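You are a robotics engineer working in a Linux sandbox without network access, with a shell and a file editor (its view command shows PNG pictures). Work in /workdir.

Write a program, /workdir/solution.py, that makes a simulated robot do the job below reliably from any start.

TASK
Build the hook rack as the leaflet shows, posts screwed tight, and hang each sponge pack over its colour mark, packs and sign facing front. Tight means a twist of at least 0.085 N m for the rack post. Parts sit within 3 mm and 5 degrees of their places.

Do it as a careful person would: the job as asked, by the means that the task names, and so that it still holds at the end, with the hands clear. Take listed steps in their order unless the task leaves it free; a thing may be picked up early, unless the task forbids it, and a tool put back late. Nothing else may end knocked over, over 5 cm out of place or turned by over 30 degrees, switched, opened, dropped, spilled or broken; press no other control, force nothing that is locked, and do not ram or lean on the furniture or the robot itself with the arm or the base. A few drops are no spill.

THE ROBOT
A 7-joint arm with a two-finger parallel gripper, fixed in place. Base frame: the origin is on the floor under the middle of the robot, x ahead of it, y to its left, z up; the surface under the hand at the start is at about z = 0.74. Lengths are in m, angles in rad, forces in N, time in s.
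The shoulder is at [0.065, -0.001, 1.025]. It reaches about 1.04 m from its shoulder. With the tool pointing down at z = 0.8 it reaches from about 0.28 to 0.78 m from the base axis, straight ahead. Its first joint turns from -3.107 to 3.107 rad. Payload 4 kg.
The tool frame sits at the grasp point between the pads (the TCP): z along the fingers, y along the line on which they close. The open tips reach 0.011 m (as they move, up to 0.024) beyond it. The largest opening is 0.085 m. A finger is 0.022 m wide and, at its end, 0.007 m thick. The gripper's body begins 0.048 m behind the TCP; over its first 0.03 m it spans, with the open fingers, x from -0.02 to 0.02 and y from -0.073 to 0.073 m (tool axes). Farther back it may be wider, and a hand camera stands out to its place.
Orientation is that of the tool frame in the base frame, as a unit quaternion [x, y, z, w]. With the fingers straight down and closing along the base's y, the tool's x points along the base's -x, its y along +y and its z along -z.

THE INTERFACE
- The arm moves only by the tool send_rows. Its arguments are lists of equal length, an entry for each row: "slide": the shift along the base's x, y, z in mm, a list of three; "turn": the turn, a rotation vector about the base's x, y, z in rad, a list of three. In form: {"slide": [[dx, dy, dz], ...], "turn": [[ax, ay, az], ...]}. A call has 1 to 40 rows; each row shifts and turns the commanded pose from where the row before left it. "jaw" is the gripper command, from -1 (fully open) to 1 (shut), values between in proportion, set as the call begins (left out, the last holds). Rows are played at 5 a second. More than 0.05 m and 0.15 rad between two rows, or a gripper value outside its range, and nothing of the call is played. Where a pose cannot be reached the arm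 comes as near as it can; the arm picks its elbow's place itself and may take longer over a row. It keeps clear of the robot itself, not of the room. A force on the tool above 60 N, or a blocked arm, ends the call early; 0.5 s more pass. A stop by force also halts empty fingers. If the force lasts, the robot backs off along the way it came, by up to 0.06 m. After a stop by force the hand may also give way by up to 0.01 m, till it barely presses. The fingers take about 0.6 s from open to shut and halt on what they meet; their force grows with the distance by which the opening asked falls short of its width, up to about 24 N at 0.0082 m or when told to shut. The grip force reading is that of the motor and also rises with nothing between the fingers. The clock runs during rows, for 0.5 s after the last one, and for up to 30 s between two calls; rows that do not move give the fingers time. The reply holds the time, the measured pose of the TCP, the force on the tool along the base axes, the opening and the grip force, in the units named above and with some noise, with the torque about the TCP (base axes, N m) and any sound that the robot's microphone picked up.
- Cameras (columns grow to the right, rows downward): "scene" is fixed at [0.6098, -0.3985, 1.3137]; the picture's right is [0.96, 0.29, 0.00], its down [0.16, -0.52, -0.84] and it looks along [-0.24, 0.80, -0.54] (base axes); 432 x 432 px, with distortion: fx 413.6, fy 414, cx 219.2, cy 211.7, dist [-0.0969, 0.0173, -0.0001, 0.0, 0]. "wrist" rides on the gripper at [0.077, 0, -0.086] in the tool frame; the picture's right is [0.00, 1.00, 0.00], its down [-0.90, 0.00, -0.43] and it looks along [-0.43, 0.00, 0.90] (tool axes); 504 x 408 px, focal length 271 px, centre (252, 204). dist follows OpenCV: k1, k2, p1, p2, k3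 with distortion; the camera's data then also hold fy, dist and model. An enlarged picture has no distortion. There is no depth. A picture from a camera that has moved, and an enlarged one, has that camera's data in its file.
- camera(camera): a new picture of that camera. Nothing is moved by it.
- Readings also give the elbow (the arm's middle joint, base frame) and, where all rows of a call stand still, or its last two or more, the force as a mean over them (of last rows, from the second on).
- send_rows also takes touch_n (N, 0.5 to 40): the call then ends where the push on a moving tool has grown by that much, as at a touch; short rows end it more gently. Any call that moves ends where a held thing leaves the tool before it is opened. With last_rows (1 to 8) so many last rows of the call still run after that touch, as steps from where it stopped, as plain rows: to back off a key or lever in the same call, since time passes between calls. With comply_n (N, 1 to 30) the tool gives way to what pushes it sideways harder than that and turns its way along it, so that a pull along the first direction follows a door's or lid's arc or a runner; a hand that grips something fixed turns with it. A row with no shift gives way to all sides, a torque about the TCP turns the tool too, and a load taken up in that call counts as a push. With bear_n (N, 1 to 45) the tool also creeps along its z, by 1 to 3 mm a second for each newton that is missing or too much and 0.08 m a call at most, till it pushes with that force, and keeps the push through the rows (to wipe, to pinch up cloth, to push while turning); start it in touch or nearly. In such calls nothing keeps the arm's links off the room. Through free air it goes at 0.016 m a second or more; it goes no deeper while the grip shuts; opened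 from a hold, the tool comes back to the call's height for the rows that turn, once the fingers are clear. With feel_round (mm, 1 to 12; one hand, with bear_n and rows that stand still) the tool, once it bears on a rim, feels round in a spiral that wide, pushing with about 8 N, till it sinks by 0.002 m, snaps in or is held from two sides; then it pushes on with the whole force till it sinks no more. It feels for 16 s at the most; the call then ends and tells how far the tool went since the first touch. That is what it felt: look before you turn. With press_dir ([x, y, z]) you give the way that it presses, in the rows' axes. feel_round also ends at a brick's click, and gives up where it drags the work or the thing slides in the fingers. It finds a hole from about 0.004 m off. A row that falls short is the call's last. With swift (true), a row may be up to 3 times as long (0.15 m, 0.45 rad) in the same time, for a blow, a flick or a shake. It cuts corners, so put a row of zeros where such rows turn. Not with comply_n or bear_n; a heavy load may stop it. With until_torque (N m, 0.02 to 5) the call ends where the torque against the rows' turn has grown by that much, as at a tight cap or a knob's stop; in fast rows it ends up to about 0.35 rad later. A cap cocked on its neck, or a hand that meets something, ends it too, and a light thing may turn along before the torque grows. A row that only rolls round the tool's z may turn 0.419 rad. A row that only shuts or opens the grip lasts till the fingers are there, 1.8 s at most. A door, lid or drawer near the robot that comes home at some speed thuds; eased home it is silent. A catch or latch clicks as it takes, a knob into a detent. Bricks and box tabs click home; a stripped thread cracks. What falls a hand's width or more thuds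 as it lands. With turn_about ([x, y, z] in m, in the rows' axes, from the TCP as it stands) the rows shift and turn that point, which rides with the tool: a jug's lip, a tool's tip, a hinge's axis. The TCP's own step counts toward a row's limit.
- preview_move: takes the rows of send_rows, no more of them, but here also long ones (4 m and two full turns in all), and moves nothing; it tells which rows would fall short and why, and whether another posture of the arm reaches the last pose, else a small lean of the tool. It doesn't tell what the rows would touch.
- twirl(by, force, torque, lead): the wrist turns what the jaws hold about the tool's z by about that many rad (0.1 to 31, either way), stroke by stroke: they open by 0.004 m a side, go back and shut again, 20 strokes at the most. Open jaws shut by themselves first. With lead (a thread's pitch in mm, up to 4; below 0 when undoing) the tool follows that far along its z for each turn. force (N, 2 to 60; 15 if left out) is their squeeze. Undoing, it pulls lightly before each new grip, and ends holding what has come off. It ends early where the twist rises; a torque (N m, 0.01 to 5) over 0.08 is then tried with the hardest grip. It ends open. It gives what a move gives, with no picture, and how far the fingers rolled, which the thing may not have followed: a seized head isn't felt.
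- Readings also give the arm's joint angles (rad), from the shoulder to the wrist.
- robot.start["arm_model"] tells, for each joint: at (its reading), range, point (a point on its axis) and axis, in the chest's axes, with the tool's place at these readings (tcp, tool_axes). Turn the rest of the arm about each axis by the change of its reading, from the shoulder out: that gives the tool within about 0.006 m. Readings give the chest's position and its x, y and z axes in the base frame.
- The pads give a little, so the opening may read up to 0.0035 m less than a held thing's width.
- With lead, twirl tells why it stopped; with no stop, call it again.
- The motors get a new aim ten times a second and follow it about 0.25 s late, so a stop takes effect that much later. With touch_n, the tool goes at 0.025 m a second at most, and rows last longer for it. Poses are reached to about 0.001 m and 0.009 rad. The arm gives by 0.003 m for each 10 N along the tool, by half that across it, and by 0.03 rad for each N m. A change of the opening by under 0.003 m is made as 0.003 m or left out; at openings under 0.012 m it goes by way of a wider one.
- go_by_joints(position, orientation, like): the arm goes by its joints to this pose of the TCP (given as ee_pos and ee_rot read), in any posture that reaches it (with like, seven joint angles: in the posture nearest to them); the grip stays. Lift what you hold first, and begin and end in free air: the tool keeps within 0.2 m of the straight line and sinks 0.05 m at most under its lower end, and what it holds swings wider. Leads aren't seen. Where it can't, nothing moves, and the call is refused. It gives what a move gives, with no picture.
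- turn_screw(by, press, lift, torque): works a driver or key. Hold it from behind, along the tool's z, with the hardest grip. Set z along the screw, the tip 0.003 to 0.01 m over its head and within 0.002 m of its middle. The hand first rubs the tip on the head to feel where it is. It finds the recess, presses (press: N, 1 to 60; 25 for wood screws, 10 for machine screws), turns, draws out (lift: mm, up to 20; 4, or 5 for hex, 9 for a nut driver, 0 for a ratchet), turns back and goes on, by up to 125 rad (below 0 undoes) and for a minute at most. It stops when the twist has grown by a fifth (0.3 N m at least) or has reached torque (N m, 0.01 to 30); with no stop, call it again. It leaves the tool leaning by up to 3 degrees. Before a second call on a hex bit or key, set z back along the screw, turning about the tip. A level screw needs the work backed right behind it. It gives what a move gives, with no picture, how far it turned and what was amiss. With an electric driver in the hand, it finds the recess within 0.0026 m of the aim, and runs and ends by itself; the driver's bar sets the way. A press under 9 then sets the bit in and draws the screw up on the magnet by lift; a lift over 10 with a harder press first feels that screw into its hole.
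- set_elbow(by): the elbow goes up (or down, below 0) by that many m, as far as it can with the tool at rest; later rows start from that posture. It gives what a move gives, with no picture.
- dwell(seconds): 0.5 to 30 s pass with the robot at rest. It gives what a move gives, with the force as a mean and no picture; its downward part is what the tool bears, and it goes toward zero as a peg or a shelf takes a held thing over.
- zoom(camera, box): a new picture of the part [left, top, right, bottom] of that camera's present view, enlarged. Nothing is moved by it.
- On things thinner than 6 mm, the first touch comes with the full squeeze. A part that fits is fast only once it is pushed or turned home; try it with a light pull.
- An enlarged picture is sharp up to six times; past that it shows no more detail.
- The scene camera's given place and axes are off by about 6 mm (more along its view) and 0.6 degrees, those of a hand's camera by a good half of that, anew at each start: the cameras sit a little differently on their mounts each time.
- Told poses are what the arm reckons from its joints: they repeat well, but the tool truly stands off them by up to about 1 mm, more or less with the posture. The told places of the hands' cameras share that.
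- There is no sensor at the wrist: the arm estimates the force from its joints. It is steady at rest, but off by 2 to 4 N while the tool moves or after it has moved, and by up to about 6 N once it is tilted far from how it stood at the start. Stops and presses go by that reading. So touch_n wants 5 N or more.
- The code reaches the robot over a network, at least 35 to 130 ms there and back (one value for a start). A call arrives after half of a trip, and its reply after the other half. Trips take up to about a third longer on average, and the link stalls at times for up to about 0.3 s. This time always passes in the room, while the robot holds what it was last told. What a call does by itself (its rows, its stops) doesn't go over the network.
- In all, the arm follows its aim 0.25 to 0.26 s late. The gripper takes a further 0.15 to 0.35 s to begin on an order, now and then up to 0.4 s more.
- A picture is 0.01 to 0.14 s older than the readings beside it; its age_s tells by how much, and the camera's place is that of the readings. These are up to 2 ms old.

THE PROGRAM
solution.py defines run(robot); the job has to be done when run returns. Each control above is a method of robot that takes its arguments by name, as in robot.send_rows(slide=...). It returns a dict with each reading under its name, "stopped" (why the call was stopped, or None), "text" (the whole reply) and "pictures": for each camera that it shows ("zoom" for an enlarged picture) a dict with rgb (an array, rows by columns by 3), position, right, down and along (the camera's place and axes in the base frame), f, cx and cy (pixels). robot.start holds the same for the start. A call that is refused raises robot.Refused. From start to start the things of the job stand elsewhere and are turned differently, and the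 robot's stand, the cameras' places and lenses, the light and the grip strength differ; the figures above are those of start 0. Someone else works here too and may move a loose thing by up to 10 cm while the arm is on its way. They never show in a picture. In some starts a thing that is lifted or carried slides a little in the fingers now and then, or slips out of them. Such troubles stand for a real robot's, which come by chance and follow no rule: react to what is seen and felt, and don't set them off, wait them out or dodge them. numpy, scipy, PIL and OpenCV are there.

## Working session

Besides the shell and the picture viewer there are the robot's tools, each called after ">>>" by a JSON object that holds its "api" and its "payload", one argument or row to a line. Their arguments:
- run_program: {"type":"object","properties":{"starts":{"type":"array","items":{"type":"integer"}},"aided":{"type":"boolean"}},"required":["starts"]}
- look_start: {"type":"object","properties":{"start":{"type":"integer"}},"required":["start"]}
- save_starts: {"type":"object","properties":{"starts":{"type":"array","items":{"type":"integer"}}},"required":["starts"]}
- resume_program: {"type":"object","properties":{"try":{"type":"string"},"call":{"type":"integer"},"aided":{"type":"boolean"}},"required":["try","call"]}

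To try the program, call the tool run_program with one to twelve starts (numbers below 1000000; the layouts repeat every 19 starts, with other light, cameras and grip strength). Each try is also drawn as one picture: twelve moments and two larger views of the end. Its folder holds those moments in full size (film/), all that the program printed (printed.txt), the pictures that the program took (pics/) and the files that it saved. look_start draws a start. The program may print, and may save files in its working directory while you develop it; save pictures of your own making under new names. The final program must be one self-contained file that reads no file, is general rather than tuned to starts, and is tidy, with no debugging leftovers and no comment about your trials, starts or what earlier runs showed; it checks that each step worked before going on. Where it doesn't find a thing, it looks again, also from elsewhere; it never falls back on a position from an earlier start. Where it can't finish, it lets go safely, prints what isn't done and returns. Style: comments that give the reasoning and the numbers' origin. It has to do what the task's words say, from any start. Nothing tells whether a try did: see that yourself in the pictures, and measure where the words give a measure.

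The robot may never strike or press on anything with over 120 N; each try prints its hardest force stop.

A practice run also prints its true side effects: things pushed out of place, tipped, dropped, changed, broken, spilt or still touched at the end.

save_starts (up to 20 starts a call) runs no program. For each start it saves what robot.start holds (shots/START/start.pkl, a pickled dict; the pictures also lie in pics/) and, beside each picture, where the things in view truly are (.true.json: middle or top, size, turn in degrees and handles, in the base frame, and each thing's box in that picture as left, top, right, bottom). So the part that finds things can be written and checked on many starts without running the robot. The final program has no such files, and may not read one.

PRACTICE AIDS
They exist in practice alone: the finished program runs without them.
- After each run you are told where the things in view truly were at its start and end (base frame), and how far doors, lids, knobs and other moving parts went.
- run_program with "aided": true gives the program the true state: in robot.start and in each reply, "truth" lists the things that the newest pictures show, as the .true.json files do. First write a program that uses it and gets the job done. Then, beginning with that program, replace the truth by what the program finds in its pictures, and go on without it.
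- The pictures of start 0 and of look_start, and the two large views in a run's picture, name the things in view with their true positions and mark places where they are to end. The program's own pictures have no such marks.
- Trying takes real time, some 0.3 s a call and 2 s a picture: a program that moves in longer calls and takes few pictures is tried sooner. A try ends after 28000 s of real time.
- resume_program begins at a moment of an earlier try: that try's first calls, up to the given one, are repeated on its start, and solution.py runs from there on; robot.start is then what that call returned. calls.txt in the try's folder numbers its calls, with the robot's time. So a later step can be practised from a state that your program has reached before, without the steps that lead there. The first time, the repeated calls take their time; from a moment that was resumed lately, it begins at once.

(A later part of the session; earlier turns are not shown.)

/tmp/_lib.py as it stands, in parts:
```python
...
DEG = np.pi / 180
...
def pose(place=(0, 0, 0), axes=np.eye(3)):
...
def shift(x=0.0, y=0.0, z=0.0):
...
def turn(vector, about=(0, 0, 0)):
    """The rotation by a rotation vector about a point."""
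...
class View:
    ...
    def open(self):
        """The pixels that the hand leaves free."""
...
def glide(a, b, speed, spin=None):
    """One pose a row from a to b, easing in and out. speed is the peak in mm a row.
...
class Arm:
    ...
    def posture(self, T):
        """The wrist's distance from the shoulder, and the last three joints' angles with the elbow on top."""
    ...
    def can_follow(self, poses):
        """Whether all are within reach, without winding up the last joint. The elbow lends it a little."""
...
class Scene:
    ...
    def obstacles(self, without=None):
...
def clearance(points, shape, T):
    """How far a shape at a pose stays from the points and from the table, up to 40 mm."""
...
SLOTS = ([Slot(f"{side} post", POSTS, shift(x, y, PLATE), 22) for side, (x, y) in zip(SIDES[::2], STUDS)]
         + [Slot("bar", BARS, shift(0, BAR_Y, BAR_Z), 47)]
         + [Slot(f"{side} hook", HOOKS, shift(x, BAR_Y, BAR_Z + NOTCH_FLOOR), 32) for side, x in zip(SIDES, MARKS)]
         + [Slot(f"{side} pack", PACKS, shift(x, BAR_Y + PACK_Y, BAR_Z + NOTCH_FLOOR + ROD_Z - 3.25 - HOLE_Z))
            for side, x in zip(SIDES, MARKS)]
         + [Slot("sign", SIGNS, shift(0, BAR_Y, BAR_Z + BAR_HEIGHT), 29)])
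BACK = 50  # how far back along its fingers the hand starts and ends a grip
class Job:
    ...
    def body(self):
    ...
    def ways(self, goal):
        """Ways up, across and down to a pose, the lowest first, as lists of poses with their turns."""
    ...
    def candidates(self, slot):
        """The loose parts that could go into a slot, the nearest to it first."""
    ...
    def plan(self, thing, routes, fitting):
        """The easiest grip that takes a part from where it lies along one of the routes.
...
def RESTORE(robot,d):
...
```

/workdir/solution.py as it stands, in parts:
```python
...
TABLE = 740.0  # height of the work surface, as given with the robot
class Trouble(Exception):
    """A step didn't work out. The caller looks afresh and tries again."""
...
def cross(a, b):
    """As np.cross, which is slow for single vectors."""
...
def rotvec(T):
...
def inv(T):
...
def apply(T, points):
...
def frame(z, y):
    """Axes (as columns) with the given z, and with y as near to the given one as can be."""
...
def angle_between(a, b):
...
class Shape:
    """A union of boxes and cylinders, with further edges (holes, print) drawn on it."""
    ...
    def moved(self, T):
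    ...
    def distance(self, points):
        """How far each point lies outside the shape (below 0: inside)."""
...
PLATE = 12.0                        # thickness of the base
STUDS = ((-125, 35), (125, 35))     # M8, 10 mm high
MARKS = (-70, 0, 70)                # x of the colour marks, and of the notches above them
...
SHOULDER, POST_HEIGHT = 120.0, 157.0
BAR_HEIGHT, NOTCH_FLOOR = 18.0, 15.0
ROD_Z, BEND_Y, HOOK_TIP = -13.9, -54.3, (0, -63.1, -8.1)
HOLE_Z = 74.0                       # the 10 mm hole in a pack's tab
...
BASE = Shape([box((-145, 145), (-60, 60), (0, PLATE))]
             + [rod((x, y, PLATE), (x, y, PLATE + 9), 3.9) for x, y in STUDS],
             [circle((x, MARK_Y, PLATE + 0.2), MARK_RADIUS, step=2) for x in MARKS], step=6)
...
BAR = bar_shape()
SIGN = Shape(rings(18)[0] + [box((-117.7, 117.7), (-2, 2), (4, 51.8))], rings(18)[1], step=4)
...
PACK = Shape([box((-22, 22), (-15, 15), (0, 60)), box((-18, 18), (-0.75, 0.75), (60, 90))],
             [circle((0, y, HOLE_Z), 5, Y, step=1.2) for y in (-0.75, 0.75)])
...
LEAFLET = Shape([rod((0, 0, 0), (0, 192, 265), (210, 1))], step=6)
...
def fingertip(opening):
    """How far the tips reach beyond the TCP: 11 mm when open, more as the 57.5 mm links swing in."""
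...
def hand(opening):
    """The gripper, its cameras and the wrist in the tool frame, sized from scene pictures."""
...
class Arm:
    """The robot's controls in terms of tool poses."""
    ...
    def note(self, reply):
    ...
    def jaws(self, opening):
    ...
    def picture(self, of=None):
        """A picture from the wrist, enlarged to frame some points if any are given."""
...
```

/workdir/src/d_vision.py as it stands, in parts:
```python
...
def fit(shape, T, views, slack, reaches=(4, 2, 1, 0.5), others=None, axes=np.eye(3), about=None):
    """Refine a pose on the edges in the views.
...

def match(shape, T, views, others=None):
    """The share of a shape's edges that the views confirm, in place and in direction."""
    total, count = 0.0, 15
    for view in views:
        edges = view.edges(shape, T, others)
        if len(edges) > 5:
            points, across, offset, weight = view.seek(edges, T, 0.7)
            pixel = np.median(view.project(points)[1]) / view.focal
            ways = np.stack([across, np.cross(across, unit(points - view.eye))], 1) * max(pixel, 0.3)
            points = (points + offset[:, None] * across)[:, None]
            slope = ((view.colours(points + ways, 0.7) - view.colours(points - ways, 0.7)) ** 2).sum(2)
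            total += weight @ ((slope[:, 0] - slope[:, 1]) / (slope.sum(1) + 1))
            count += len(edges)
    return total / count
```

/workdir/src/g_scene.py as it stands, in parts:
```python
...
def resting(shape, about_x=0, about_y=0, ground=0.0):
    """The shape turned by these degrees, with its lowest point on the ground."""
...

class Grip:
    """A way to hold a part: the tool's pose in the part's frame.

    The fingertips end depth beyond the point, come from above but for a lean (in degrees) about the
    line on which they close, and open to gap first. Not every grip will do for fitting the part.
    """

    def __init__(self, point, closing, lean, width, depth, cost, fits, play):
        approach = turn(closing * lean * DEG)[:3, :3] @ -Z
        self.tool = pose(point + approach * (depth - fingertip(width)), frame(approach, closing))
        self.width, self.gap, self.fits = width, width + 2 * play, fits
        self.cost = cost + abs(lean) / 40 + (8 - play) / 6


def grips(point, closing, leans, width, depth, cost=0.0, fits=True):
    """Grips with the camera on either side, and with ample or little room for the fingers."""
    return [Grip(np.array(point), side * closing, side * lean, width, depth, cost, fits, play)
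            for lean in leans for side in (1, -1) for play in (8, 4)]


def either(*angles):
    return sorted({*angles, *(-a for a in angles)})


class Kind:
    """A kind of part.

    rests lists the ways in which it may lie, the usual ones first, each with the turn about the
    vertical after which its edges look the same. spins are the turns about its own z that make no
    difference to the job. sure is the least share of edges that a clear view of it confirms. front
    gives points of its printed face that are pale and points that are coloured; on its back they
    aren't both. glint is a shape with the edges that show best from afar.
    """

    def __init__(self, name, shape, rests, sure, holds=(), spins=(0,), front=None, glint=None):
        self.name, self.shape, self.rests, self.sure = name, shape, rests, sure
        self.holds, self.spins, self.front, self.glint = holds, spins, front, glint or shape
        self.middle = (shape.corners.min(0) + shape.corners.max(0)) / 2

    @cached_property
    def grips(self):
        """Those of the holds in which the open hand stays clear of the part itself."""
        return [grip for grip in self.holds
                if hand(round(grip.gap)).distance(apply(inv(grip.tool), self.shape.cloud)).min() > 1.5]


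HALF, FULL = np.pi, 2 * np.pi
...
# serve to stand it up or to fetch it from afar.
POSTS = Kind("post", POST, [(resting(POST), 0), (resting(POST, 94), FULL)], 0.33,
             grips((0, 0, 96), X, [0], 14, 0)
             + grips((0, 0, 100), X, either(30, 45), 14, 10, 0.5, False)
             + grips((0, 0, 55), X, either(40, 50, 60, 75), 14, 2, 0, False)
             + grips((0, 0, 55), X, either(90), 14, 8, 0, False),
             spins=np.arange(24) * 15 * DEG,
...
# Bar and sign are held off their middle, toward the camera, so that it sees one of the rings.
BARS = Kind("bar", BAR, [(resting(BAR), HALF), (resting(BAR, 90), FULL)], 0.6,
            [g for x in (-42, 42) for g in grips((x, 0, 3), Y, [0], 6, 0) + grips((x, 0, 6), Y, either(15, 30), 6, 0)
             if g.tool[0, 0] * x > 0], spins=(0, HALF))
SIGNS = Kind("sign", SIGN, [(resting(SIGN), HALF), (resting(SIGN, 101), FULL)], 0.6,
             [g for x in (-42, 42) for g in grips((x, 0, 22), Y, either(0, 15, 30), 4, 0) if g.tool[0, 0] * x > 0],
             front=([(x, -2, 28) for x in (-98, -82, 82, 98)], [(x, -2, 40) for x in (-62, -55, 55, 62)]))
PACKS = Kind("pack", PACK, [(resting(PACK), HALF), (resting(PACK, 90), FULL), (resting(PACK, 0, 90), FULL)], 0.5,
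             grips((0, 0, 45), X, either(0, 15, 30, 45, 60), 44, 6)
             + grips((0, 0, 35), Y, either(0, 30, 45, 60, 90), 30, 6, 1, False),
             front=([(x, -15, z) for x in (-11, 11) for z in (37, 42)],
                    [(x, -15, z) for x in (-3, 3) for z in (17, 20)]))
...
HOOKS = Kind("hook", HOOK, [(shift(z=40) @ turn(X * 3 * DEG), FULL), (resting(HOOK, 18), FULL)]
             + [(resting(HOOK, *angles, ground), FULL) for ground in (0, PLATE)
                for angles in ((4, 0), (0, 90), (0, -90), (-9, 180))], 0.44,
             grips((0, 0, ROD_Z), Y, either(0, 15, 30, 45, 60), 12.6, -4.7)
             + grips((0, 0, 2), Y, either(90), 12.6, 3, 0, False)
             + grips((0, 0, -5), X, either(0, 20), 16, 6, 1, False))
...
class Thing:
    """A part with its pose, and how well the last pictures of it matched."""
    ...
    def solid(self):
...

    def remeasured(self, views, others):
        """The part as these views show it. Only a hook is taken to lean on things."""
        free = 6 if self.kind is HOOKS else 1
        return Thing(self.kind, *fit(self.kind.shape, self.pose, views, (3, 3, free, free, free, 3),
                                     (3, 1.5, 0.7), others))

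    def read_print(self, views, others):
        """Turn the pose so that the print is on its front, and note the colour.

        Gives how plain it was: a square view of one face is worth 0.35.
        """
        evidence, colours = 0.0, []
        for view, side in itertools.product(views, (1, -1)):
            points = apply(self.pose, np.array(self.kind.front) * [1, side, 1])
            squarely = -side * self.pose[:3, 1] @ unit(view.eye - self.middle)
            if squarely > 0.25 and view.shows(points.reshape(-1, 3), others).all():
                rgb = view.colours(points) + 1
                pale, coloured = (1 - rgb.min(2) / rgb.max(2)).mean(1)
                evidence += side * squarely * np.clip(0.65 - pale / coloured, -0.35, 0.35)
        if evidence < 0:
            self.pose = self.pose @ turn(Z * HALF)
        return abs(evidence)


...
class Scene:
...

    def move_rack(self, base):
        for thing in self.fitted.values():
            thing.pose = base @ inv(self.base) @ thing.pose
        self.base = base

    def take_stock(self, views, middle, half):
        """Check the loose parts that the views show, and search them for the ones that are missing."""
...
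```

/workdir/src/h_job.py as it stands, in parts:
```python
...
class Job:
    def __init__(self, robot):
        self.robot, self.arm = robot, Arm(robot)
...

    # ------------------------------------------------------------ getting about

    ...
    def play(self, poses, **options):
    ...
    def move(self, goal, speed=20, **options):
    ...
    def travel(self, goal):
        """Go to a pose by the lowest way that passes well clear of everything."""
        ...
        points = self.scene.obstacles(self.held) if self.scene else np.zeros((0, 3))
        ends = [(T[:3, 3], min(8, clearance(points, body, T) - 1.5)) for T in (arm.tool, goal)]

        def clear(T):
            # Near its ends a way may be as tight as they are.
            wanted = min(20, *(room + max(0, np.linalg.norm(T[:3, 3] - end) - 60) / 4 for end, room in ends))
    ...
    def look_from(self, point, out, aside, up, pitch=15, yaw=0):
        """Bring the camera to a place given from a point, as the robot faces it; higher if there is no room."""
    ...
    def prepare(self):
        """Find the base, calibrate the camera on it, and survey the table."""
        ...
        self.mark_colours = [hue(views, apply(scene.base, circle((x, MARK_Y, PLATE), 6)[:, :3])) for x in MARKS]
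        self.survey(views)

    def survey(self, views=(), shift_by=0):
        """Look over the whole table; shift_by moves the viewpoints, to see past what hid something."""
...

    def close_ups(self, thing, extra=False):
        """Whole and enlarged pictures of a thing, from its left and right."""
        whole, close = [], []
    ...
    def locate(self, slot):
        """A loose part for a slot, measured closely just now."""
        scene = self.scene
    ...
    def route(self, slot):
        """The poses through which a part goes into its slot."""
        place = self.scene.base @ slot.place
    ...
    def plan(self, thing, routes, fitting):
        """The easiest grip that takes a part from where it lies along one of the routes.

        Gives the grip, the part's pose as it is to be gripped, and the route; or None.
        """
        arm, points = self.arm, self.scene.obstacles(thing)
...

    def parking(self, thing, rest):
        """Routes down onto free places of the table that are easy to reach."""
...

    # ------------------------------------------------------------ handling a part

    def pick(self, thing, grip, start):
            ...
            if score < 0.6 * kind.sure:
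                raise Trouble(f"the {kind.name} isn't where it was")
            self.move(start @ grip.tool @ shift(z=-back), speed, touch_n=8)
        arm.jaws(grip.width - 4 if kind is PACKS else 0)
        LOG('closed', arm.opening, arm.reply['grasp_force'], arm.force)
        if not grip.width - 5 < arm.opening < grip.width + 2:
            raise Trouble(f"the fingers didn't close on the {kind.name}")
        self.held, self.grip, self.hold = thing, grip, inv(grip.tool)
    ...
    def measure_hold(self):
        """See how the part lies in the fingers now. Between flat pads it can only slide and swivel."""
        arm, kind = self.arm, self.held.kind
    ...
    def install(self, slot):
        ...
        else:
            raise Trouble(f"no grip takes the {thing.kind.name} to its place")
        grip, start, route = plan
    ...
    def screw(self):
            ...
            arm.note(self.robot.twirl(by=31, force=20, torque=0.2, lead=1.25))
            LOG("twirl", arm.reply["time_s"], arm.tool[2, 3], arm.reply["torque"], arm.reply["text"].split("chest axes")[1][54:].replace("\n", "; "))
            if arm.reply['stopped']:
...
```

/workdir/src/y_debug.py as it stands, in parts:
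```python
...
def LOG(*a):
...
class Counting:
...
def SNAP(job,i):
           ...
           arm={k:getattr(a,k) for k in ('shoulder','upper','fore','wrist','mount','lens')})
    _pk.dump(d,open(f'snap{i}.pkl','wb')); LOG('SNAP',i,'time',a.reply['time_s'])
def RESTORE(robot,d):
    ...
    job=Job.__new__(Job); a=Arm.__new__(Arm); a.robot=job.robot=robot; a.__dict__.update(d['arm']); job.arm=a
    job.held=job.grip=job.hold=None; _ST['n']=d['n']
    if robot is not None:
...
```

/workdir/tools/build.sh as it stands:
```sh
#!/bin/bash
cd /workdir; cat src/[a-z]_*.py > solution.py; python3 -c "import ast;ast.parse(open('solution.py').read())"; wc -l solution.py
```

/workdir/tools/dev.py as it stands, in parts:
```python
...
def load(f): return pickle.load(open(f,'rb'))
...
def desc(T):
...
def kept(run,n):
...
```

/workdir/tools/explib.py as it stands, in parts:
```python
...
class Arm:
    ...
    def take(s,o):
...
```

View /workdir/view/a.png

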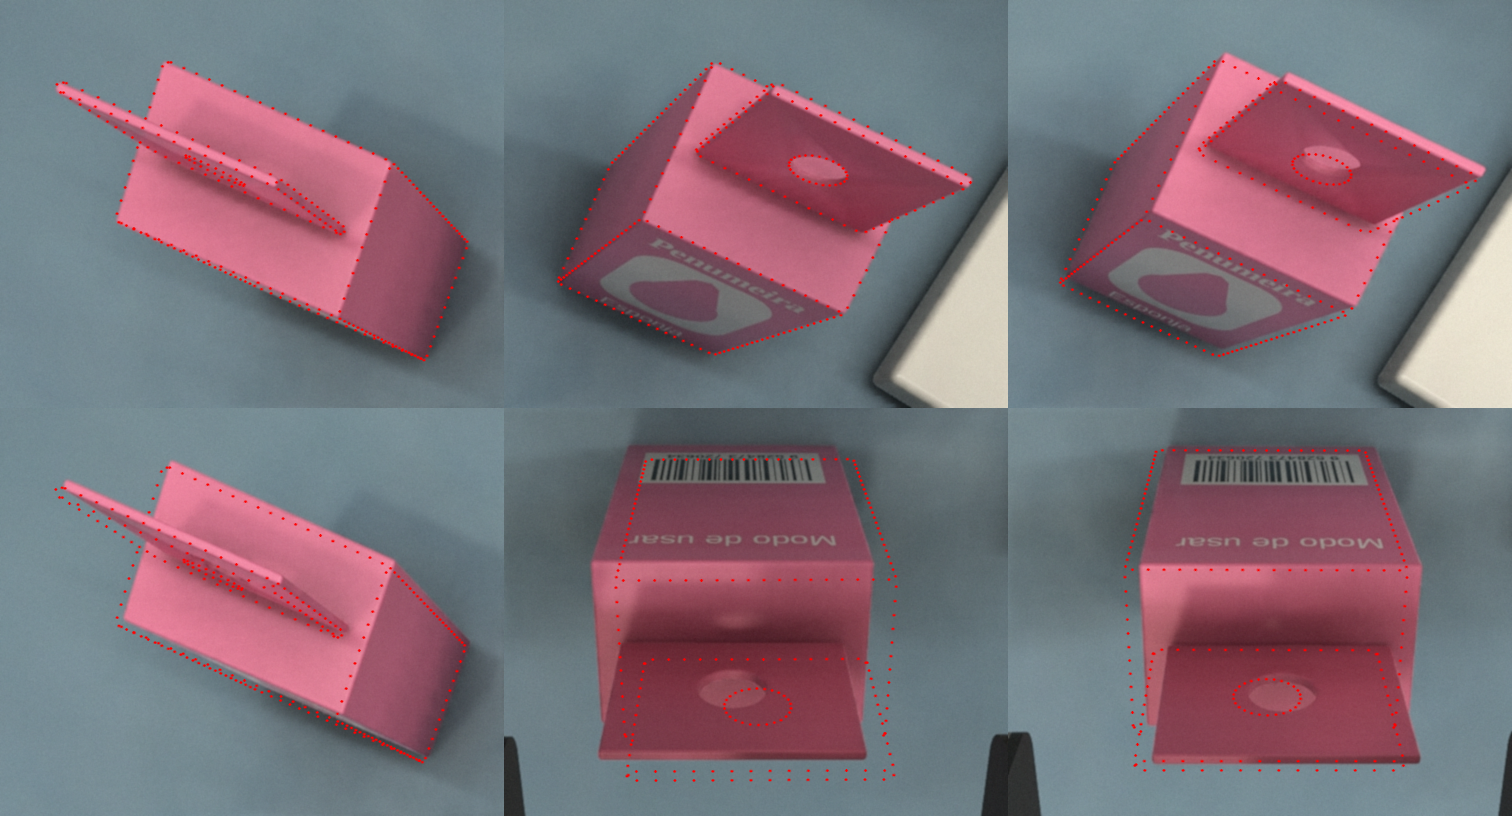

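```bash
cd /workdir && cat > /tmp/t1.py <<'E'
exec(open('/workdir/tools/dev.py').read())
job=RESTORE(None,load('runs/012_start0/snap6.pkl'))
slot=SLOTS[6]; thing=job.candidates(slot)[0]
arm=job.arm
for n in (247,255):
    v=kept('012_start0',n)
    thing.pose=pose((285.5,487.5,738.7))@turn(Z*-48*DEG)
    grip,start,route=job.plan(thing,[job.route(slot)],True)
    arm.tool=v.tool; arm.opening=v.opening; arm.reply={'joint angles':[0,0,0,0,0,0,arm.posture(arm.tool)[3]]}
    goal=start@grip.tool@shift(z=-BACK)
    points=job.scene.obstacles(); body=job.body()
    print(v.opening,clearance(points,body,arm.tool),clearance(points,body,goal), desc(goal), desc(arm.tool))
    for legs in list(job.ways(goal))[:6]:
        poses=[T for a,b,spin in legs for T in glide(a,b,45,spin)]
        print(arm.can_follow(poses[1:]),np.round([clearance(points,body,T) for T in poses]))
E
python3 /tmp/t1.py; cat runs/012_start0/printed.txt | head; ls runs/012_start0/film runs/012_start0/pics
```

```text
plan pack True 0.13 (44, 60, array([ 0.,  0., -1.]), array([543.7 ,   0.  ,   0.85,  -0.4 ]), array([561.91,  -0.  ,   0.99,  -0.23]))
20.9 40 -2.9999999999999716 [285.5  487.5  849.84] yaw 42.00 z[ 0.  0. -1.] [156.55 425.91 900.24] yaw 65.28 z[ 0.1   0.24 -0.96]
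True [40. 40. 40. 40. 40. 31.  9. -1. -3. -3.]
False [40. 40. 40. 40. 40. 40. 40. 40. 40. 40. 40. 40. 40. 40. 40. 40. 40. 40. 40. 40. 40. 40. 40. 40. 40. 40. 40. 40. 40. 40. 40. 40. 40. 40. 40. 40. 40. 40. 37. 33. 30. 27. 24. 22. 20. 16. 13. 10.  7.
  6.  5.  4.  3.  2.  1.  1. -0. -1. -1. -2. -2. -2. -3. -3. -3. -3. -3. -3.]
True [40. 40. 40. 40. 40. 31.  9. -1. -3. -3.]
False [40. 40. 40. 40. 40. 40. 40. 40. 40. 40. 40. 40. 40. 40. 40. 40. 40. 40. 40. 40. 40. 40. 40. 40. 40. 40. 40. 40. 40. 40. 40. 40. 40. 40. 40. 40. 40. 40. 37. 33. 30. 27. 24. 22. 20. 16. 13. 10.  7.
  6.  5.  4.  3.  2.  1.  1. -0. -1. -1. -2. -2. -2. -3. -3. -3. -3. -3. -3.]
True [40. 40. 40. 40. 40. 40. 40. 40. 40. 22. -3.]
False [40. 40. 40. 40. 40. 40. 40. 40. 40. 40. 40. 40. 40. 40. 40. 40. 40. 40. 40. 40. 40. 40. 40. 40. 40. 40. 40. 40. 40. 40. 40. 40. 40. 40. 40. 40. 40. 40. 40. 40. 40. 40. 40. 40. 40. 40. 40. 40. 40.
 40. 40. 40. 40. 40. 40. 40. 40. 40. 40. 40. 40. 40. 40. 40. 40. 40. 40. 22. -3.]
plan pack True 0.13 (44, 60, array([ 0.,  0., -1.]), array([543.7 ,   0.  ,   0.85,  -0.4 ]), array([561.91,  -0.  ,   0.99,  -0.23]))
20.9 40 -2.9999999999999716 [285.5  487.5  849.84] yaw 42.00 z[ 0.  0. -1.] [319.86 349.19 899.88] yaw 65.18 z[ 0.1   0.24 -0.97]
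True [40. 40. 40. 40. 40. 17.  5. -1. -3. -3.]
False [40. 40. 40. 40. 40. 40. 40. 40. 40. 40. 40. 40. 40. 40. 40. 40. 40. 40. 40. 40. 40. 40. 40. 40. 40. 40. 40. 40. 40. 40. 40. 40. 40. 40. 40. 40. 40. 38. 36. 32. 27. 23. 18. 14. 10.  8.  7.  6.  6.
  5.  4.  3.  3.  2.  1.  1. -0. -1. -1. -2. -2. -2. -3. -3. -3. -3. -3. -3.]
True [40. 40. 40. 40. 40. 17.  5. -1. -3. -3.]
False [40. 40. 40. 40. 40. 40. 40. 40. 40. 40. 40. 40. 40. 40. 40. 40. 40. 40. 40. 40. 40. 40. 40. 40. 40. 40. 40. 40. 40. 40. 40. 40. 40. 40. 40. 40. 40. 38. 36. 32. 27. 23. 18. 14. 10.  8.  7.  6.  6.
  5.  4.  3.  3.  2.  1.  1. -0. -1. -1. -2. -2. -2. -3. -3. -3. -3. -3. -3.]
True [40. 40. 40. 40. 40. 40. 40. 40. 40. 22. -3.]
False [40. 40. 40. 40. 40. 40. 40. 40. 40. 40. 40. 40. 40. 40. 40. 40. 40. 40. 40. 40. 40. 40. 40. 40. 40. 40. 40. 40. 40. 40. 40. 40. 40. 40. 40. 40. 40. 40. 40. 40. 40. 40. 40. 40. 40. 40. 40. 40. 40.
 40. 40. 40. 40. 40. 40. 40. 40. 40. 40. 40. 40. 40. 40. 40. 40. 40. 40. 22. -3.]
left pack the arm fell short of a pose
left pack the pack isn't where it was
runs/012_start0/film:
00_694s.png
01_694s.png
02_694s.png
03_694s.png
04_694s.png
05_694s.png
06_718s.png
07_718s.png
08_718s.png
09_718s.png
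10_718s.png
11_718s.png

runs/012_start0/pics:
271_zoom.json
271_zoom.png
273_wrist.json
273_wrist.png
275_wrist.json
275_wrist.png
276_zoom.json
276_zoom.png
278_wrist.json
278_wrist.png
279_zoom.json
279_zoom.png
283_wrist.json
283_wrist.png
284_zoom.json
284_zoom.png
286_wrist.json
286_wrist.png
287_zoom.json
287_zoom.png
290_zoom.json
290_zoom.png
```

```bash
cd /workdir && cp -r src /tmp/src_ctx2 && python3 - <<'E'
s=open('src/d_vision.py').read()
s=s.replace('''def match(shape, T, views, others=None):''','''def best_fit(shape, guesses, *arguments):
    """The best fit from several guesses. The first is the likeliest, so the others must beat it clearly."""
    fits = [fit(shape, T, *arguments) for T in guesses]
    return fits[np.argmax([score + 0.03 * (i == 0) for i, (_, score) in enumerate(fits)])]


def match(shape, T, views, others=None):''')
open('src/d_vision.py','w').write(s)

s=open('src/g_scene.py').read()
a=s.index('class Grip:'); b=s.index('def either(')
s=s[:a]+'''class Grip:
    """A way to hold a part: the tool's pose in the part's frame.

    The fingertips end depth beyond the point and come from above, but for a lean (in degrees) about
    the line on which they close. They open by play on each side first. Not every grip will do for
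    fitting the part. To reach a thin part far out, the hand may take it askew, tipped toward one
    pad: the part rights itself between the pads as they close.
    """

    def __init__(self, point, closing, lean, width, depth, cost, fits, play, skew):
        approach = turn(closing * lean * DEG)[:3, :3] @ -Z
        self.tool = pose(point + approach * (depth - fingertip(width)), frame(approach, closing))
        self.take = self.tool @ turn(X * skew * DEG, Z * (fingertip(width) - 8))
        self.width, self.gap, self.fits = width, width + 2 * play, fits
        self.cost = cost + abs(lean) / 40 + abs(skew) / 10 + (8 - play) / 6

    def back(self, shape):
        """How far the hand must draw back for its tips to be well clear of the whole part."""
        return max(40, fingertip(self.width) - apply(inv(self.tool), shape.corners[shape.near(self.tool)])[:, 2].min() + 15)


def grips(point, closing, leans, width, depth, cost=0.0, fits=True, skews=(0,)):
    """Grips with the camera on either side, and with ample or little room for the fingers."""
    return [Grip(np.array(point), side * closing, side * lean, width, depth, cost, fits, play, skew)
            for lean in leans for side in (1, -1) for play in (8, 4) for skew in skews]


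'''+s[b:]
a=s.index('    def back(self'); b=s.index('def grips(')
s=s[:a].rstrip()+'\n\n\n'+s[b:]
s=s.replace('''        return [grip for grip in self.holds
                if hand(round(grip.gap)).distance(apply(inv(grip.tool), self.shape.cloud)).min() > 1.5]
''','''        return [grip for grip in self.holds
                if hand(round(grip.gap)).distance(apply(inv(grip.take), self.shape.cloud)).min() > 1.5]
''')
s=s.replace("grips((x, 0, 3), Y, [0], 6, 0) + grips((x, 0, 6), Y, either(15, 30), 6, 0)\n             if","grips((x, 0, 3), Y, [0], 6, 0)\n             + grips((x, 0, 6), Y, either(0, 15, 30), 6, 0, 0.2, skews=either(0, 7, 14)) if")
s=s.replace("grips((x, 0, 22), Y, either(0, 15, 30), 4, 0) if","grips((x, 0, 22), Y, either(0, 15, 30), 4, 0, skews=either(0, 7, 14))\n              if")
a=s.index('    def remeasured('); b=s.index('    def read_print(')
s=s[:a]+'''    def remeasured(self, views, others, closely=False):
        """The part as these views show it.

        From afar only a hook is taken to lean on things. A close look also tries the part further
        along its length, since a long part's edges match nearly as well when it has been shifted.
        """
        free = 6 if closely or self.kind is HOOKS else 1
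        length = np.eye(3)[np.ptp(self.kind.shape.corners, axis=0).argmax()]
        guesses = [self.pose @ pose(d * length) for d in ((0, -6, 6, -12, 12) if closely else (0,))]
        return Thing(self.kind, *best_fit(self.kind.shape, guesses, views, (3, 3, free, free, free, 3),
                                          (3, 1.5, 0.7), others))

'''+s[b:]
s=s.replace("        evidence, colours = 0.0, []\n","        evidence = 0.0\n")
s=s.replace('''    def move_rack(self, base):
        for thing in self.fitted.values():
            thing.pose = base @ inv(self.base) @ thing.pose
        self.base = base
''','''    def remeasure_rack(self, views, slack, hidden_by=()):
        """Move the base, and all that is fitted to it, to where the views show them."""
        rack = Shape(self.others(loose=False).moved(inv(self.base)).solids, BASE.drawn, 3)
        others = Shape([solid for thing in [*self.loose, *hidden_by] for solid in thing.solid.solids]) 
        base, score = fit(rack, self.base, views, (slack, slack, 0.1, 0.01, 0.01, slack / 4),
                          (2 * slack, 1.5, 0.7, 0.5), others)
        LOG('rack', apply(inv(self.base), base[:3, 3]), round(rotvec(base @ inv(self.base))[2] / DEG, 2), round(score, 2))
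        for thing in self.fitted.values():
            thing.pose = base @ inv(self.base) @ thing.pose
        self.base = base
        return score
''')
s=s.replace('''    def remeasure_rack(self, views, slack, hidden_by=()):''','''    def remeasure_rack(self, views, slack):''')
s=s.replace('''        rack = Shape(self.others(loose=False).moved(inv(self.base)).solids, BASE.drawn, 3)
        others = Shape([solid for thing in [*self.loose, *hidden_by] for solid in thing.solid.solids]) 
''','''        parts = [solid for thing in self.fitted.values() for solid in thing.solid.moved(inv(self.base)).solids]
        rack = Shape(BASE.solids + parts, BASE.drawn, 3)
        others = sum((thing.solid for thing in self.loose), LEAFLET.moved(self.leaflet))
''')
open('src/g_scene.py','w').write(s)

s=open('src/h_job.py').read()
head=s[s.index('    # ------------------------------------------------------------ getting about'):s.index('    def close_ups(')]
parking=s[s.index('    def parking('):s.index('    # ------------------------------------------------------------ handling a part')]
open('/tmp/head.txt','w').write(head); open('/tmp/parking.txt','w').write(parking)
E
cat > /tmp/new_top.txt <<'E'


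# ---------------------------------------------------------------- the job

class Slot:
    """A place in the rack for one part, which comes down into it from a height.

    The part is in once it is no more than slack short of its place.
    """

    def __init__(self, name, kind, place, height=0.0, slack=2.0):
        self.name, self.kind, self.place, self.height, self.slack = name, kind, place, height, slack


BAR_Y, BAR_Z = STUDS[0][1], PLATE + SHOULDER
SIDES = ("left", "middle", "right")
PACK_Y = -34.0  # the leaflet's view from above has the packs this far in front of the bar
# In the leaflet's order. Each part starts about 10 mm above whatever it goes onto.
# A post sinks onto its stud only as far as the thread's start, about 5 mm above the plate.
SLOTS = ([Slot(f"{side} post", POSTS, shift(x, y, PLATE), 22, 6.5) for side, (x, y) in zip(SIDES[::2], STUDS)]
         + [Slot("bar", BARS, shift(0, BAR_Y, BAR_Z), 47)]
         + [Slot(f"{side} hook", HOOKS, shift(x, BAR_Y, BAR_Z + NOTCH_FLOOR), 32) for side, x in zip(SIDES, MARKS)]
         + [Slot(f"{side} pack", PACKS, shift(x, BAR_Y + PACK_Y, BAR_Z + NOTCH_FLOOR + ROD_Z - 3.25 - HOLE_Z), 0, 3)
            for side, x in zip(SIDES, MARKS)]
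         + [Slot("sign", SIGNS, shift(0, BAR_Y, BAR_Z + BAR_HEIGHT), 29)])
# Where a part won't go on, it is offered again this far aside (mm, mm, degrees), as the fits are close.
OFFERS = ((0, 0, 0), (0, 0.8, 0), (0, -0.8, 0), (1.3, 0, 0), (-1.3, 0, 0), (0, 0, 0.5), (0, 0, -0.5),
          (0, 1.8, 0), (0, -1.8, 0))
RELEASE = 8     # how much wider than a part the fingers open to let it go
TWIST = 0.15    # N m: well over the 0.085 asked for, as the wrist only estimates it
SETBACKS = 25   # the job is given up after so many


class Job:
    def __init__(self, robot):
        self.robot, self.arm = robot, Arm(robot)
        self.scene, self.mark_colours, self.surveyed = None, None, False
        self.held, self.grip, self.hold = None, None, None  # the part, how it is held, its pose in the tool
        self.setbacks = 0

E
cat > /tmp/new_mid.txt <<'E'
    def close_ups(self, thing, extra=False):
        """Whole and enlarged pictures of a thing, from its left and right."""
        arm, whole, close = self.arm, [], []
        if arm.opening < 80:
            arm.jaws(85)
        side = np.sign(np.cross(thing.middle - arm.shoulder, arm.tool[:3, 3] - thing.middle)[2]) or 1
        for out, aside, pitch in [(-60, 90 * side, 15), (-60, -90 * side, 15)] + [(90, 0, 0)] * extra:
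            self.look_from(thing.middle, out, aside, 220, pitch)
            whole.append(arm.picture())
            close.append(arm.picture(thing.solid.corners))
        return whole, close

    def candidates(self, slot):
        """The loose parts that could go into a slot: one that is nearly in it, else upright and plain ones first."""
        things = [t for t in self.scene.loose if t.kind is slot.kind]
        if slot.kind is PACKS:
            wanted = MARKS.index(round(slot.place[0, 3]))
            things = [t for t in things if np.argmax(np.array(self.mark_colours) @ t.colour) == wanted]
        return sorted(things, key=lambda t: (not self.nearly_in(t, slot), t.pose[2, 2] < 0.9, -t.score))

    def nearly_in(self, thing, slot):
        return (thing.kind is not POSTS and thing.pose[2, 2] > 0.9
                and np.linalg.norm(thing.pose[:3, 3] - (self.scene.base @ slot.place)[:3, 3]) < 35)

    def locate(self, slot):
        """A loose part for a slot, measured closely just now."""
        scene, surveys = self.scene, [0, 70, -70]
        scene.mirages.clear()
        for attempt in range(8):
            while surveys and not self.candidates(slot):
                self.survey(shift_by=surveys.pop(0))
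            for thing in self.candidates(slot)[:1]:
                whole, close = self.close_ups(thing, extra=attempt > 0)
                others = scene.others(thing)
                now = thing.remeasured(close, others, closely=True)
                LOG('close', slot.name, desc(now.pose), round(now.score, 2), (now.middle - thing.middle))
                if now.score > thing.kind.sure:
                    thing.pose, thing.score = now.pose, now.score
                    if not thing.kind.front or thing.read_print(close, others) > 0.08:
                        return thing
                else:
                    scene.loose.remove(thing)
                    scene.mirages += [thing] * (attempt > 0)
                    scene.take_stock(whole, pose((*thing.middle[:2], TABLE)), (170, 170))
        raise Trouble(f"no {slot.kind.name} is to be found")

    # ------------------------------------------------------------ planning a grip

    def route(self, slot):
        """The poses through which a part goes into its slot."""
        place = self.scene.base @ slot.place
        if slot.kind is not PACKS:
            return [shift(z=slot.height) @ place, place]
        # The hole follows the hook's rod over its bent tip, and then sinks onto it.
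        hook = self.scene.fitted[slot.name.replace("pack", "hook")].pose
        holes = apply(hook, [np.array(HOOK_TIP) - 26 * Y, np.array(HOOK_TIP) - 6 * Y, HOOK_TIP,
                             (0, BEND_Y, ROD_Z), (0, PACK_Y, ROD_Z), (0, PACK_Y, ROD_Z - 2.7)])
        return [pose(hole - HOLE_Z * Z, place[:3, :3]) for hole in holes]

    def ranked(self, kind, tool, routes):
        """The routes that the arm can take a part along with the tool at that pose on it, the easiest first."""
        arm, costs = self.arm, []
        for route in routes:
            first, last = route[0] @ tool, route[-1] @ tool
            if last[2, 2] < -0.2:  # the hand comes from above
                costs.append((max(map(arm.strain, (first, last, last @ shift(z=-kind.back))))
                              + abs(arm.posture(last)[3]) / 5 + 2 * (1 + last[2, 2]), route))
        return sorted((c for c in costs if c[0] < 8), key=lambda c: c[0])

    @staticmethod
    def first_clear(kind, tool, ranked, points, shut, opened):
        """The first of these routes that has room for the hand, also as it opens and draws back."""
        for cost, route in ranked[:40]:
            tools = [P @ tool for P in route]
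            if (all(clearance(points, hand(round(shut)), T) > 1.5 for T in tools[::-1])
                    and all(clearance(points, hand(round(opened)), tools[-1] @ shift(z=-back)) > 2
                            for back in np.linspace(0, kind.back, 6))):
                return cost, route
        return np.inf, None

    def plan(self, thing, routes, fitting):
        """The easiest grip that takes a part from where it lies along one of the routes.

        Gives the grip, the part's pose as it is to be gripped, and the route; or None.
        """
        kind, points = thing.kind, self.scene.obstacles(thing)
        spins = [turn(Z * spin) for spin in kind.spins]
        starts = [[thing.pose @ S] for S in spins]
        routes = [[P @ S for P in route] for route in routes for S in spins]
        options = [(grip, self.ranked(kind, grip.take, starts)) for grip in kind.grips if grip.fits or not fitting]
        options = [(grip, a, self.ranked(kind, grip.tool, routes)) for grip, a in options if a]
        options = sorted(((grip.cost + a[0][0] + b[0][0], grip, a, b) for grip, a, b in options if b),
                         key=lambda option: option[0])
        best, least = None, np.inf
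        for bound, grip, a, b in options:
            if bound >= least:
                break
            cost, start = self.first_clear(kind, grip.take, a, points, grip.width, grip.gap)
            if start:
                more, route = self.first_clear(kind, grip.tool, b, points, grip.width, grip.width + RELEASE)
                if grip.cost + cost + more < least:
                    best, least = (grip, start[0], route), grip.cost + cost + more
        LOG('plan', kind.name, fitting, round(least, 2), best and (best[0].width, best[0].gap, best[0].take[:3, 2].round(2), np.array(self.arm.posture(best[1] @ best[0].take)), np.array(self.arm.posture(best[2][-1] @ best[0].tool))))
        return best

E
cat > /tmp/new_end.txt <<'E'
    def rests(self, thing):
        """The ways to set a part down: upright if possible, else as it lay."""
        shape, as_it_lay = thing.kind.shape, pose(axes=thing.pose[:3, :3])
        return [resting(shape, 4 * (thing.kind is HOOKS)),
                shift(z=-apply(as_it_lay, shape.corners)[:, 2].min()) @ as_it_lay]

    # ------------------------------------------------------------ handling a part

    def squeeze(self):
        """The opening to ask for. A pack is a light carton: 4 mm under its width gives about 7 N."""
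        return self.grip.width - 4 if self.held.kind is PACKS else 0

    def holding(self):
        return self.held is not None and self.squeeze() + 1.5 < self.arm.opening < self.grip.width + 3

    def pick(self, thing, grip, start):
        arm, kind = self.arm, thing.kind
        grip.cost += 0.5  # so that another grip gets its turn if this one keeps failing
        arm.jaws(grip.gap)
        self.travel(start @ grip.take @ shift(z=-kind.back))
        for back, speed in ((15, 10), (0, 4)):
            # The part may have been moved since it was last seen.
            view = arm.picture(apply(start, kind.shape.corners))
            start, score = fit(kind.shape, start, [view], (1.5, 1.5, 0.2, 0.1, 0.1, 1), (2, 1, 0.5),
                               self.scene.others(thing))
            LOG('hover', back, desc(start), round(score, 2))
            if score < 0.65 * kind.sure:
                raise Trouble(f"the {kind.name} isn't where it was")
            self.move(start @ grip.take @ shift(z=-back), speed, touch_n=8)
        self.held, self.grip, self.hold = thing, grip, inv(grip.tool)
        arm.jaws(self.squeeze())
        LOG('closed', arm.opening, arm.reply['grasp_force'], arm.force)
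        if not self.holding() or arm.opening < grip.width - 4:
            self.held = None
            arm.jaws(grip.gap)
            raise Trouble(f"the fingers didn't close on the {kind.name}")
        grip.cost -= 0.5

    def carry(self, P):
        """Lift the held part, see how it lies in the fingers, and take it to a pose."""
        self.move(shift(z=30) @ self.arm.tool, 8)
        self.measure_hold()
        self.travel(P @ inv(self.hold))

    def measure_hold(self):
        """See how the part lies in the fingers now. Between flat pads it can only slide and swivel."""
        arm, kind = self.arm, self.held.kind
        if not self.holding():
            raise Trouble(f"the {kind.name} has slipped out of the fingers")
        T = arm.tool @ self.hold
        view = arm.picture(apply(T, kind.shape.corners))
        pads = apply(arm.tool, (0, 0, fingertip(arm.opening) - 8))
        guesses = [shift(z=-slide) @ turn(arm.tool[:3, 1] * swivel * DEG, pads) @ T
                   for slide in (0, 4, 8) for swivel in (0, -5, 5)]
        T, score = best_fit(kind.shape, guesses, [view], (3, 0.3, 3, 0.5, 4, 0.5), (3, 1.5, 0.7, 0.4),
                            self.scene.others(self.held), arm.tool[:3, :3], pads)
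        D = inv(arm.tool) @ T @ self.grip.tool  #DBG
        LOG('hold', apply(D, Z * (fingertip(arm.opening) - 8)) - Z * (fingertip(arm.opening) - 8), rotvec(D) / DEG, round(score, 2))
        if score < 0.65 * kind.sure:
            raise Trouble(f"the {kind.name} doesn't lie in the fingers as it should")
        self.hold = inv(arm.tool) @ T
        return view

    def follow(self, route, force=7):
        """Take the held part slowly along a route, up to a touch. Gives the tool poses that it passed."""
        arm = self.arm
        tools = [arm.tool] + [P @ inv(self.hold) for P in route]
        poses = [T for a, b in zip(tools, tools[1:]) for T in glide(a, b, 3)]
        arm.play(poses, touch_n=force)
        return poses[:1 + np.argmin([np.linalg.norm((T - arm.tool)[:3, 3]) for T in poses])]

    def let_go(self):
        arm, thing = self.arm, self.held
        thing.pose, self.held = arm.tool @ self.hold, None
        arm.jaws(self.grip.width + RELEASE)
        self.move(arm.tool @ shift(z=-thing.kind.back), 8)

    def set_down(self, route):
        """Lower the held part onto the table. The route's end is aimed past, as only a touch is sure."""
        self.measure_hold()
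        self.follow([route[0], shift(z=-0.5) @ route[-1]], 5)
        self.let_go()

    def park(self, thing):
        """Move a part to a free place, for when no grip takes it straight to its slot."""
        for rest in self.rests(thing):
            plan = self.plan(thing, self.parking(thing, rest), False)
            if plan:
                grip, start, route = plan
                self.pick(thing, grip, start)
                self.carry(route[0])
                return self.set_down(route)
        raise Trouble(f"there is no way to grip the {thing.kind.name}")

    def free_hand(self):
        """Leave the hand empty and clear after a setback."""
        arm, thing = self.arm, self.held
        if self.holding():
            tool, points = inv(self.hold), self.scene.obstacles(thing)
            for rest in self.rests(thing):
                routes = [[P @ turn(Z * spin) for P in route]
                          for route in self.parking(thing, rest) for spin in thing.kind.spins]
                _, route = self.first_clear(thing.kind, tool, self.ranked(thing.kind, tool, routes), points,
                                            arm.opening, arm.opening + RELEASE)
                if route:
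                    self.travel(route[0] @ tool)
                    break
            self.follow([shift(z=TABLE - arm.tool[2, 3]) @ arm.tool @ self.hold], 5)
            return self.let_go()
        if thing:  # it has dropped, so it is first looked for on the table below
            self.held, thing.pose = None, pose((*arm.tool[:2, 3], TABLE)) @ thing.kind.rests[0][0]
            arm.jaws(self.grip.gap)
        arm.move(arm.tool @ shift(z=-60), 10)

    # ------------------------------------------------------------ fitting a part

    def install(self, slot):
        scene = self.scene
        for _ in range(4):
            thing = self.locate(slot)
            # A part that is on already, but not in its place, needs only the route's last step.
            first = -2 if self.nearly_in(thing, slot) else 0
            plan = self.plan(thing, [self.route(slot)[first:]], True)
            if plan:
                break
            self.park(thing)
        else:
            raise Trouble(f"no grip takes the {thing.kind.name} to its place")
        grip, start, route = plan
        spin = inv(self.route(slot)[-1]) @ route[-1]
        self.pick(thing, grip, start)
        if first:
            self.follow(route[:1], 14)
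        else:
            self.carry(route[0])
        self.insert(slot, first, spin)
        self.let_go()
        scene.loose.remove(thing)
        thing.pose, scene.fitted[slot.name] = self.route(slot)[-1], thing
        whole, close = self.close_ups(thing)
        scene.remeasure_rack(whole, 2)
        self.check(slot, close)

    def insert(self, slot, first, spin):
        """Bring the held part from the start of its route into its slot."""
        arm, thing = self.arm, self.held

        def short_of(P):
            if not self.holding():
                return 0.0  # it may well have dropped into its place, which the check will show
            self.measure_hold()
            return np.linalg.norm((arm.tool @ self.hold - P)[:3, 3])

        for x, y, yaw in OFFERS:
            view = self.measure_hold()
            thing.pose = arm.tool @ self.hold
            self.scene.remeasure_rack([view, arm.picture()], 1)
            route = [P @ shift(x, y) @ turn(Z * yaw * DEG) @ spin for P in self.route(slot)[first:]]
            passed = self.follow(route)
            short = short_of(route[-1])
            LOG('short', round(short, 2), np.linalg.norm((arm.tool - route[-1] @ inv(self.hold))[:3, 3]).round(2), arm.force)
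            if slot.slack < short < slot.height - 15:  # it is on, but rubs
                self.follow(route[-1:], 14)
                short = short_of(route[-1])
                LOG('pushed', round(short, 2), arm.force)
            if short < slot.slack and (slot.kind is not POSTS or self.screw(short)):
                return
            arm.play(passed[::-1])
        raise Trouble(f"the {slot.name} won't go on")

    def screw(self, short):
        """Screw the held post down by that much. Tells whether it came tight on the plate."""
        arm, start = self.arm, self.arm.tool
        for _ in range(3):  # the thread has about seven turns, and a call makes about four
            stopped = arm.note(self.robot.twirl(by=31, force=20, torque=TWIST, lead=1.25))
            LOG("twirl", arm.reply["time_s"], round(start[2, 3] - arm.tool[2, 3], 2), short, arm.reply["torque"], arm.reply["text"].split("chest axes")[1][54:].replace("\n", "; "))
            if stopped:
                return True
        arm.jaws(0)
        return False

    def check(self, slot, views):
        """Measure a fitted part. One that isn't in its place counts as loose again."""
        scene, place = self.scene, Thing(slot.kind, self.route(slot)[-1])
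        thing = scene.fitted[slot.name]
        now = thing.remeasured(views, scene.others(thing), closely=True)
        off = np.linalg.norm(now.middle - place.middle)
        turned = angle_between(now.pose[:3, 2], Z) if slot.kind is POSTS else np.linalg.norm(rotvec(inv(place.pose) @ now.pose))
        D = inv(place.pose) @ now.pose  #DBG
        LOG('CHECK', slot.name, D[:3, 3], rotvec(D) / DEG, round(off, 1), round(now.score, 2), self.arm.reply['time_s'])
        there = now.score > 0.8 * slot.kind.sure
        if there and slot.kind in (HOOKS, PACKS):  # these hang freely; the others are held by their fits
            thing.pose = now.pose
        # A little inside the 3 mm and 5 degrees that are allowed.
        if not (there and off < 2.7 and turned < 4.6 * DEG):
            thing.pose = now.pose
            scene.loose.append(scene.fitted.pop(slot.name))
            raise Trouble(f"the {slot.name} isn't in its place")

    def inspect(self):
        """Look the finished rack over, as later steps may have upset earlier ones."""
        scene, views = self.scene, []
        middle = apply(scene.base, (0, 0, BAR_Z - 20))
        corners = np.vstack([thing.solid.corners for thing in scene.fitted.values()])
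        for aside in (-110, 0, 110):
            self.look_from(middle, -90, aside, 230, 20)
            views.append(self.arm.picture(corners))
        scene.remeasure_rack(views, 1)
        for slot in SLOTS[::-1]:
            self.check(slot, views)

    def undone(self):
        return [slot for slot in SLOTS if not self.scene or slot.name not in self.scene.fitted]

    def build(self):
        """Do the job, starting afresh from the first open step after each setback. Tells whether it is done."""
        while self.setbacks < SETBACKS:
            try:
                if self.setbacks:
                    self.free_hand()
                if not self.surveyed:
                    self.prepare()
                for slot in self.undone():
                    SNAP(self, SLOTS.index(slot))
                    self.install(slot)
                self.inspect()
                return True
            except (Trouble, self.robot.Refused) as trouble:
                LOG('TROUBLE', trouble)
                print(f"Setback: {str(trouble)[:70]}")
                self.setbacks += 1
        return False
E
cat /tmp/new_top.txt /tmp/head.txt /tmp/new_mid.txt /tmp/parking.txt /tmp/new_end.txt > src/h_job.py
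python3 - <<'E'
s=open('/workdir/src/h_job.py').read()
s=s.replace("        self.survey(views)\n","        self.survey(views)\n        self.surveyed = True\n")
s=s.replace('''        def clear(T):
            # Near its ends''','''        if ends[1][1] < 0:
            raise Trouble("there is no room for the hand")

        def clear(T):
            # Near its ends''').replace("for T in (arm.tool, goal)]\n\n        if ends","for T in (arm.tool, goal)]\n        if ends")
open('/workdir/src/h_job.py','w').write(s)
s=open('/workdir/src/g_scene.py').read()
s=s.replace('''    def __init__(self, name, shape, rests, sure, holds=(), spins=(0,), front=None, glint=None):
        self.name, self.shape, self.rests, self.sure = name, shape, rests, sure
''','''    def __init__(self, name, shape, rests, sure, back=0, holds=(), spins=(0,), front=None, glint=None):
        self.name, self.shape, self.rests, self.sure, self.back = name, shape, rests, sure, back
''')
s=s.replace("sure is the least share of edges that a clear view of it confirms. front\n    gives","sure is the least share of edges that a clear view of it confirms. back is\n    how far from a grip the fingertips are well above the whole part. front gives")
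s=s.replace("FULL)], 0.33,","FULL)], 0.33, 75,").replace("(resting(BAR, 90), FULL)], 0.6,","(resting(BAR, 90), FULL)], 0.6, 45,").replace("(resting(SIGN, 101), FULL)], 0.6,","(resting(SIGN, 101), FULL)], 0.6, 50,").replace("(resting(PACK, 0, 90), FULL)], 0.5,","(resting(PACK, 0, 90), FULL)], 0.5, 65,").replace("(-9, 180))], 0.44,","(-9, 180))], 0.44, 45,")
open('/workdir/src/g_scene.py','w').write(s)
s=open('/workdir/src/y_debug.py').read()
s=s.replace("job.held=job.grip=job.hold=None;","job.held=job.grip=job.hold=None; job.surveyed=True; job.setbacks=0;")
s=s.replace("_pk.dump(d,open(f'snap{i}.pkl','wb')); LOG('SNAP',i,","_pk.dump(d,open(f'snap{i}_{job.setbacks}.pkl' if job.setbacks else f'snap{i}.pkl','wb')); LOG('SNAP',i,job.setbacks,")
open('/workdir/src/y_debug.py','w').write(s)
E
cat > src/z_run.py <<'E'

RESUME=None
def run(robot):
    global SETBACKS
    SETBACKS=7
    robot=Counting(robot)
    try:
        if RESUME:
            import base64,zlib
            d=_pk.loads(zlib.decompress(base64.b64decode(RESUME))); job=RESTORE(robot,d)
        else:
            job=Job(robot)
        print('DONE' if job.build() else ('NOT DONE',job.undone()[0].name if job.undone() else ''))
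        SNAP(job,99)
    except Exception:
        LOG(_tb.format_exc()); print(_tb.format_exc()[-300:])
E
bash tools/build.sh; python3 -m pyflakes solution.py 2>&1 | head
```

```text
1591 solution.py
python3.13: No module named pyflakes
```

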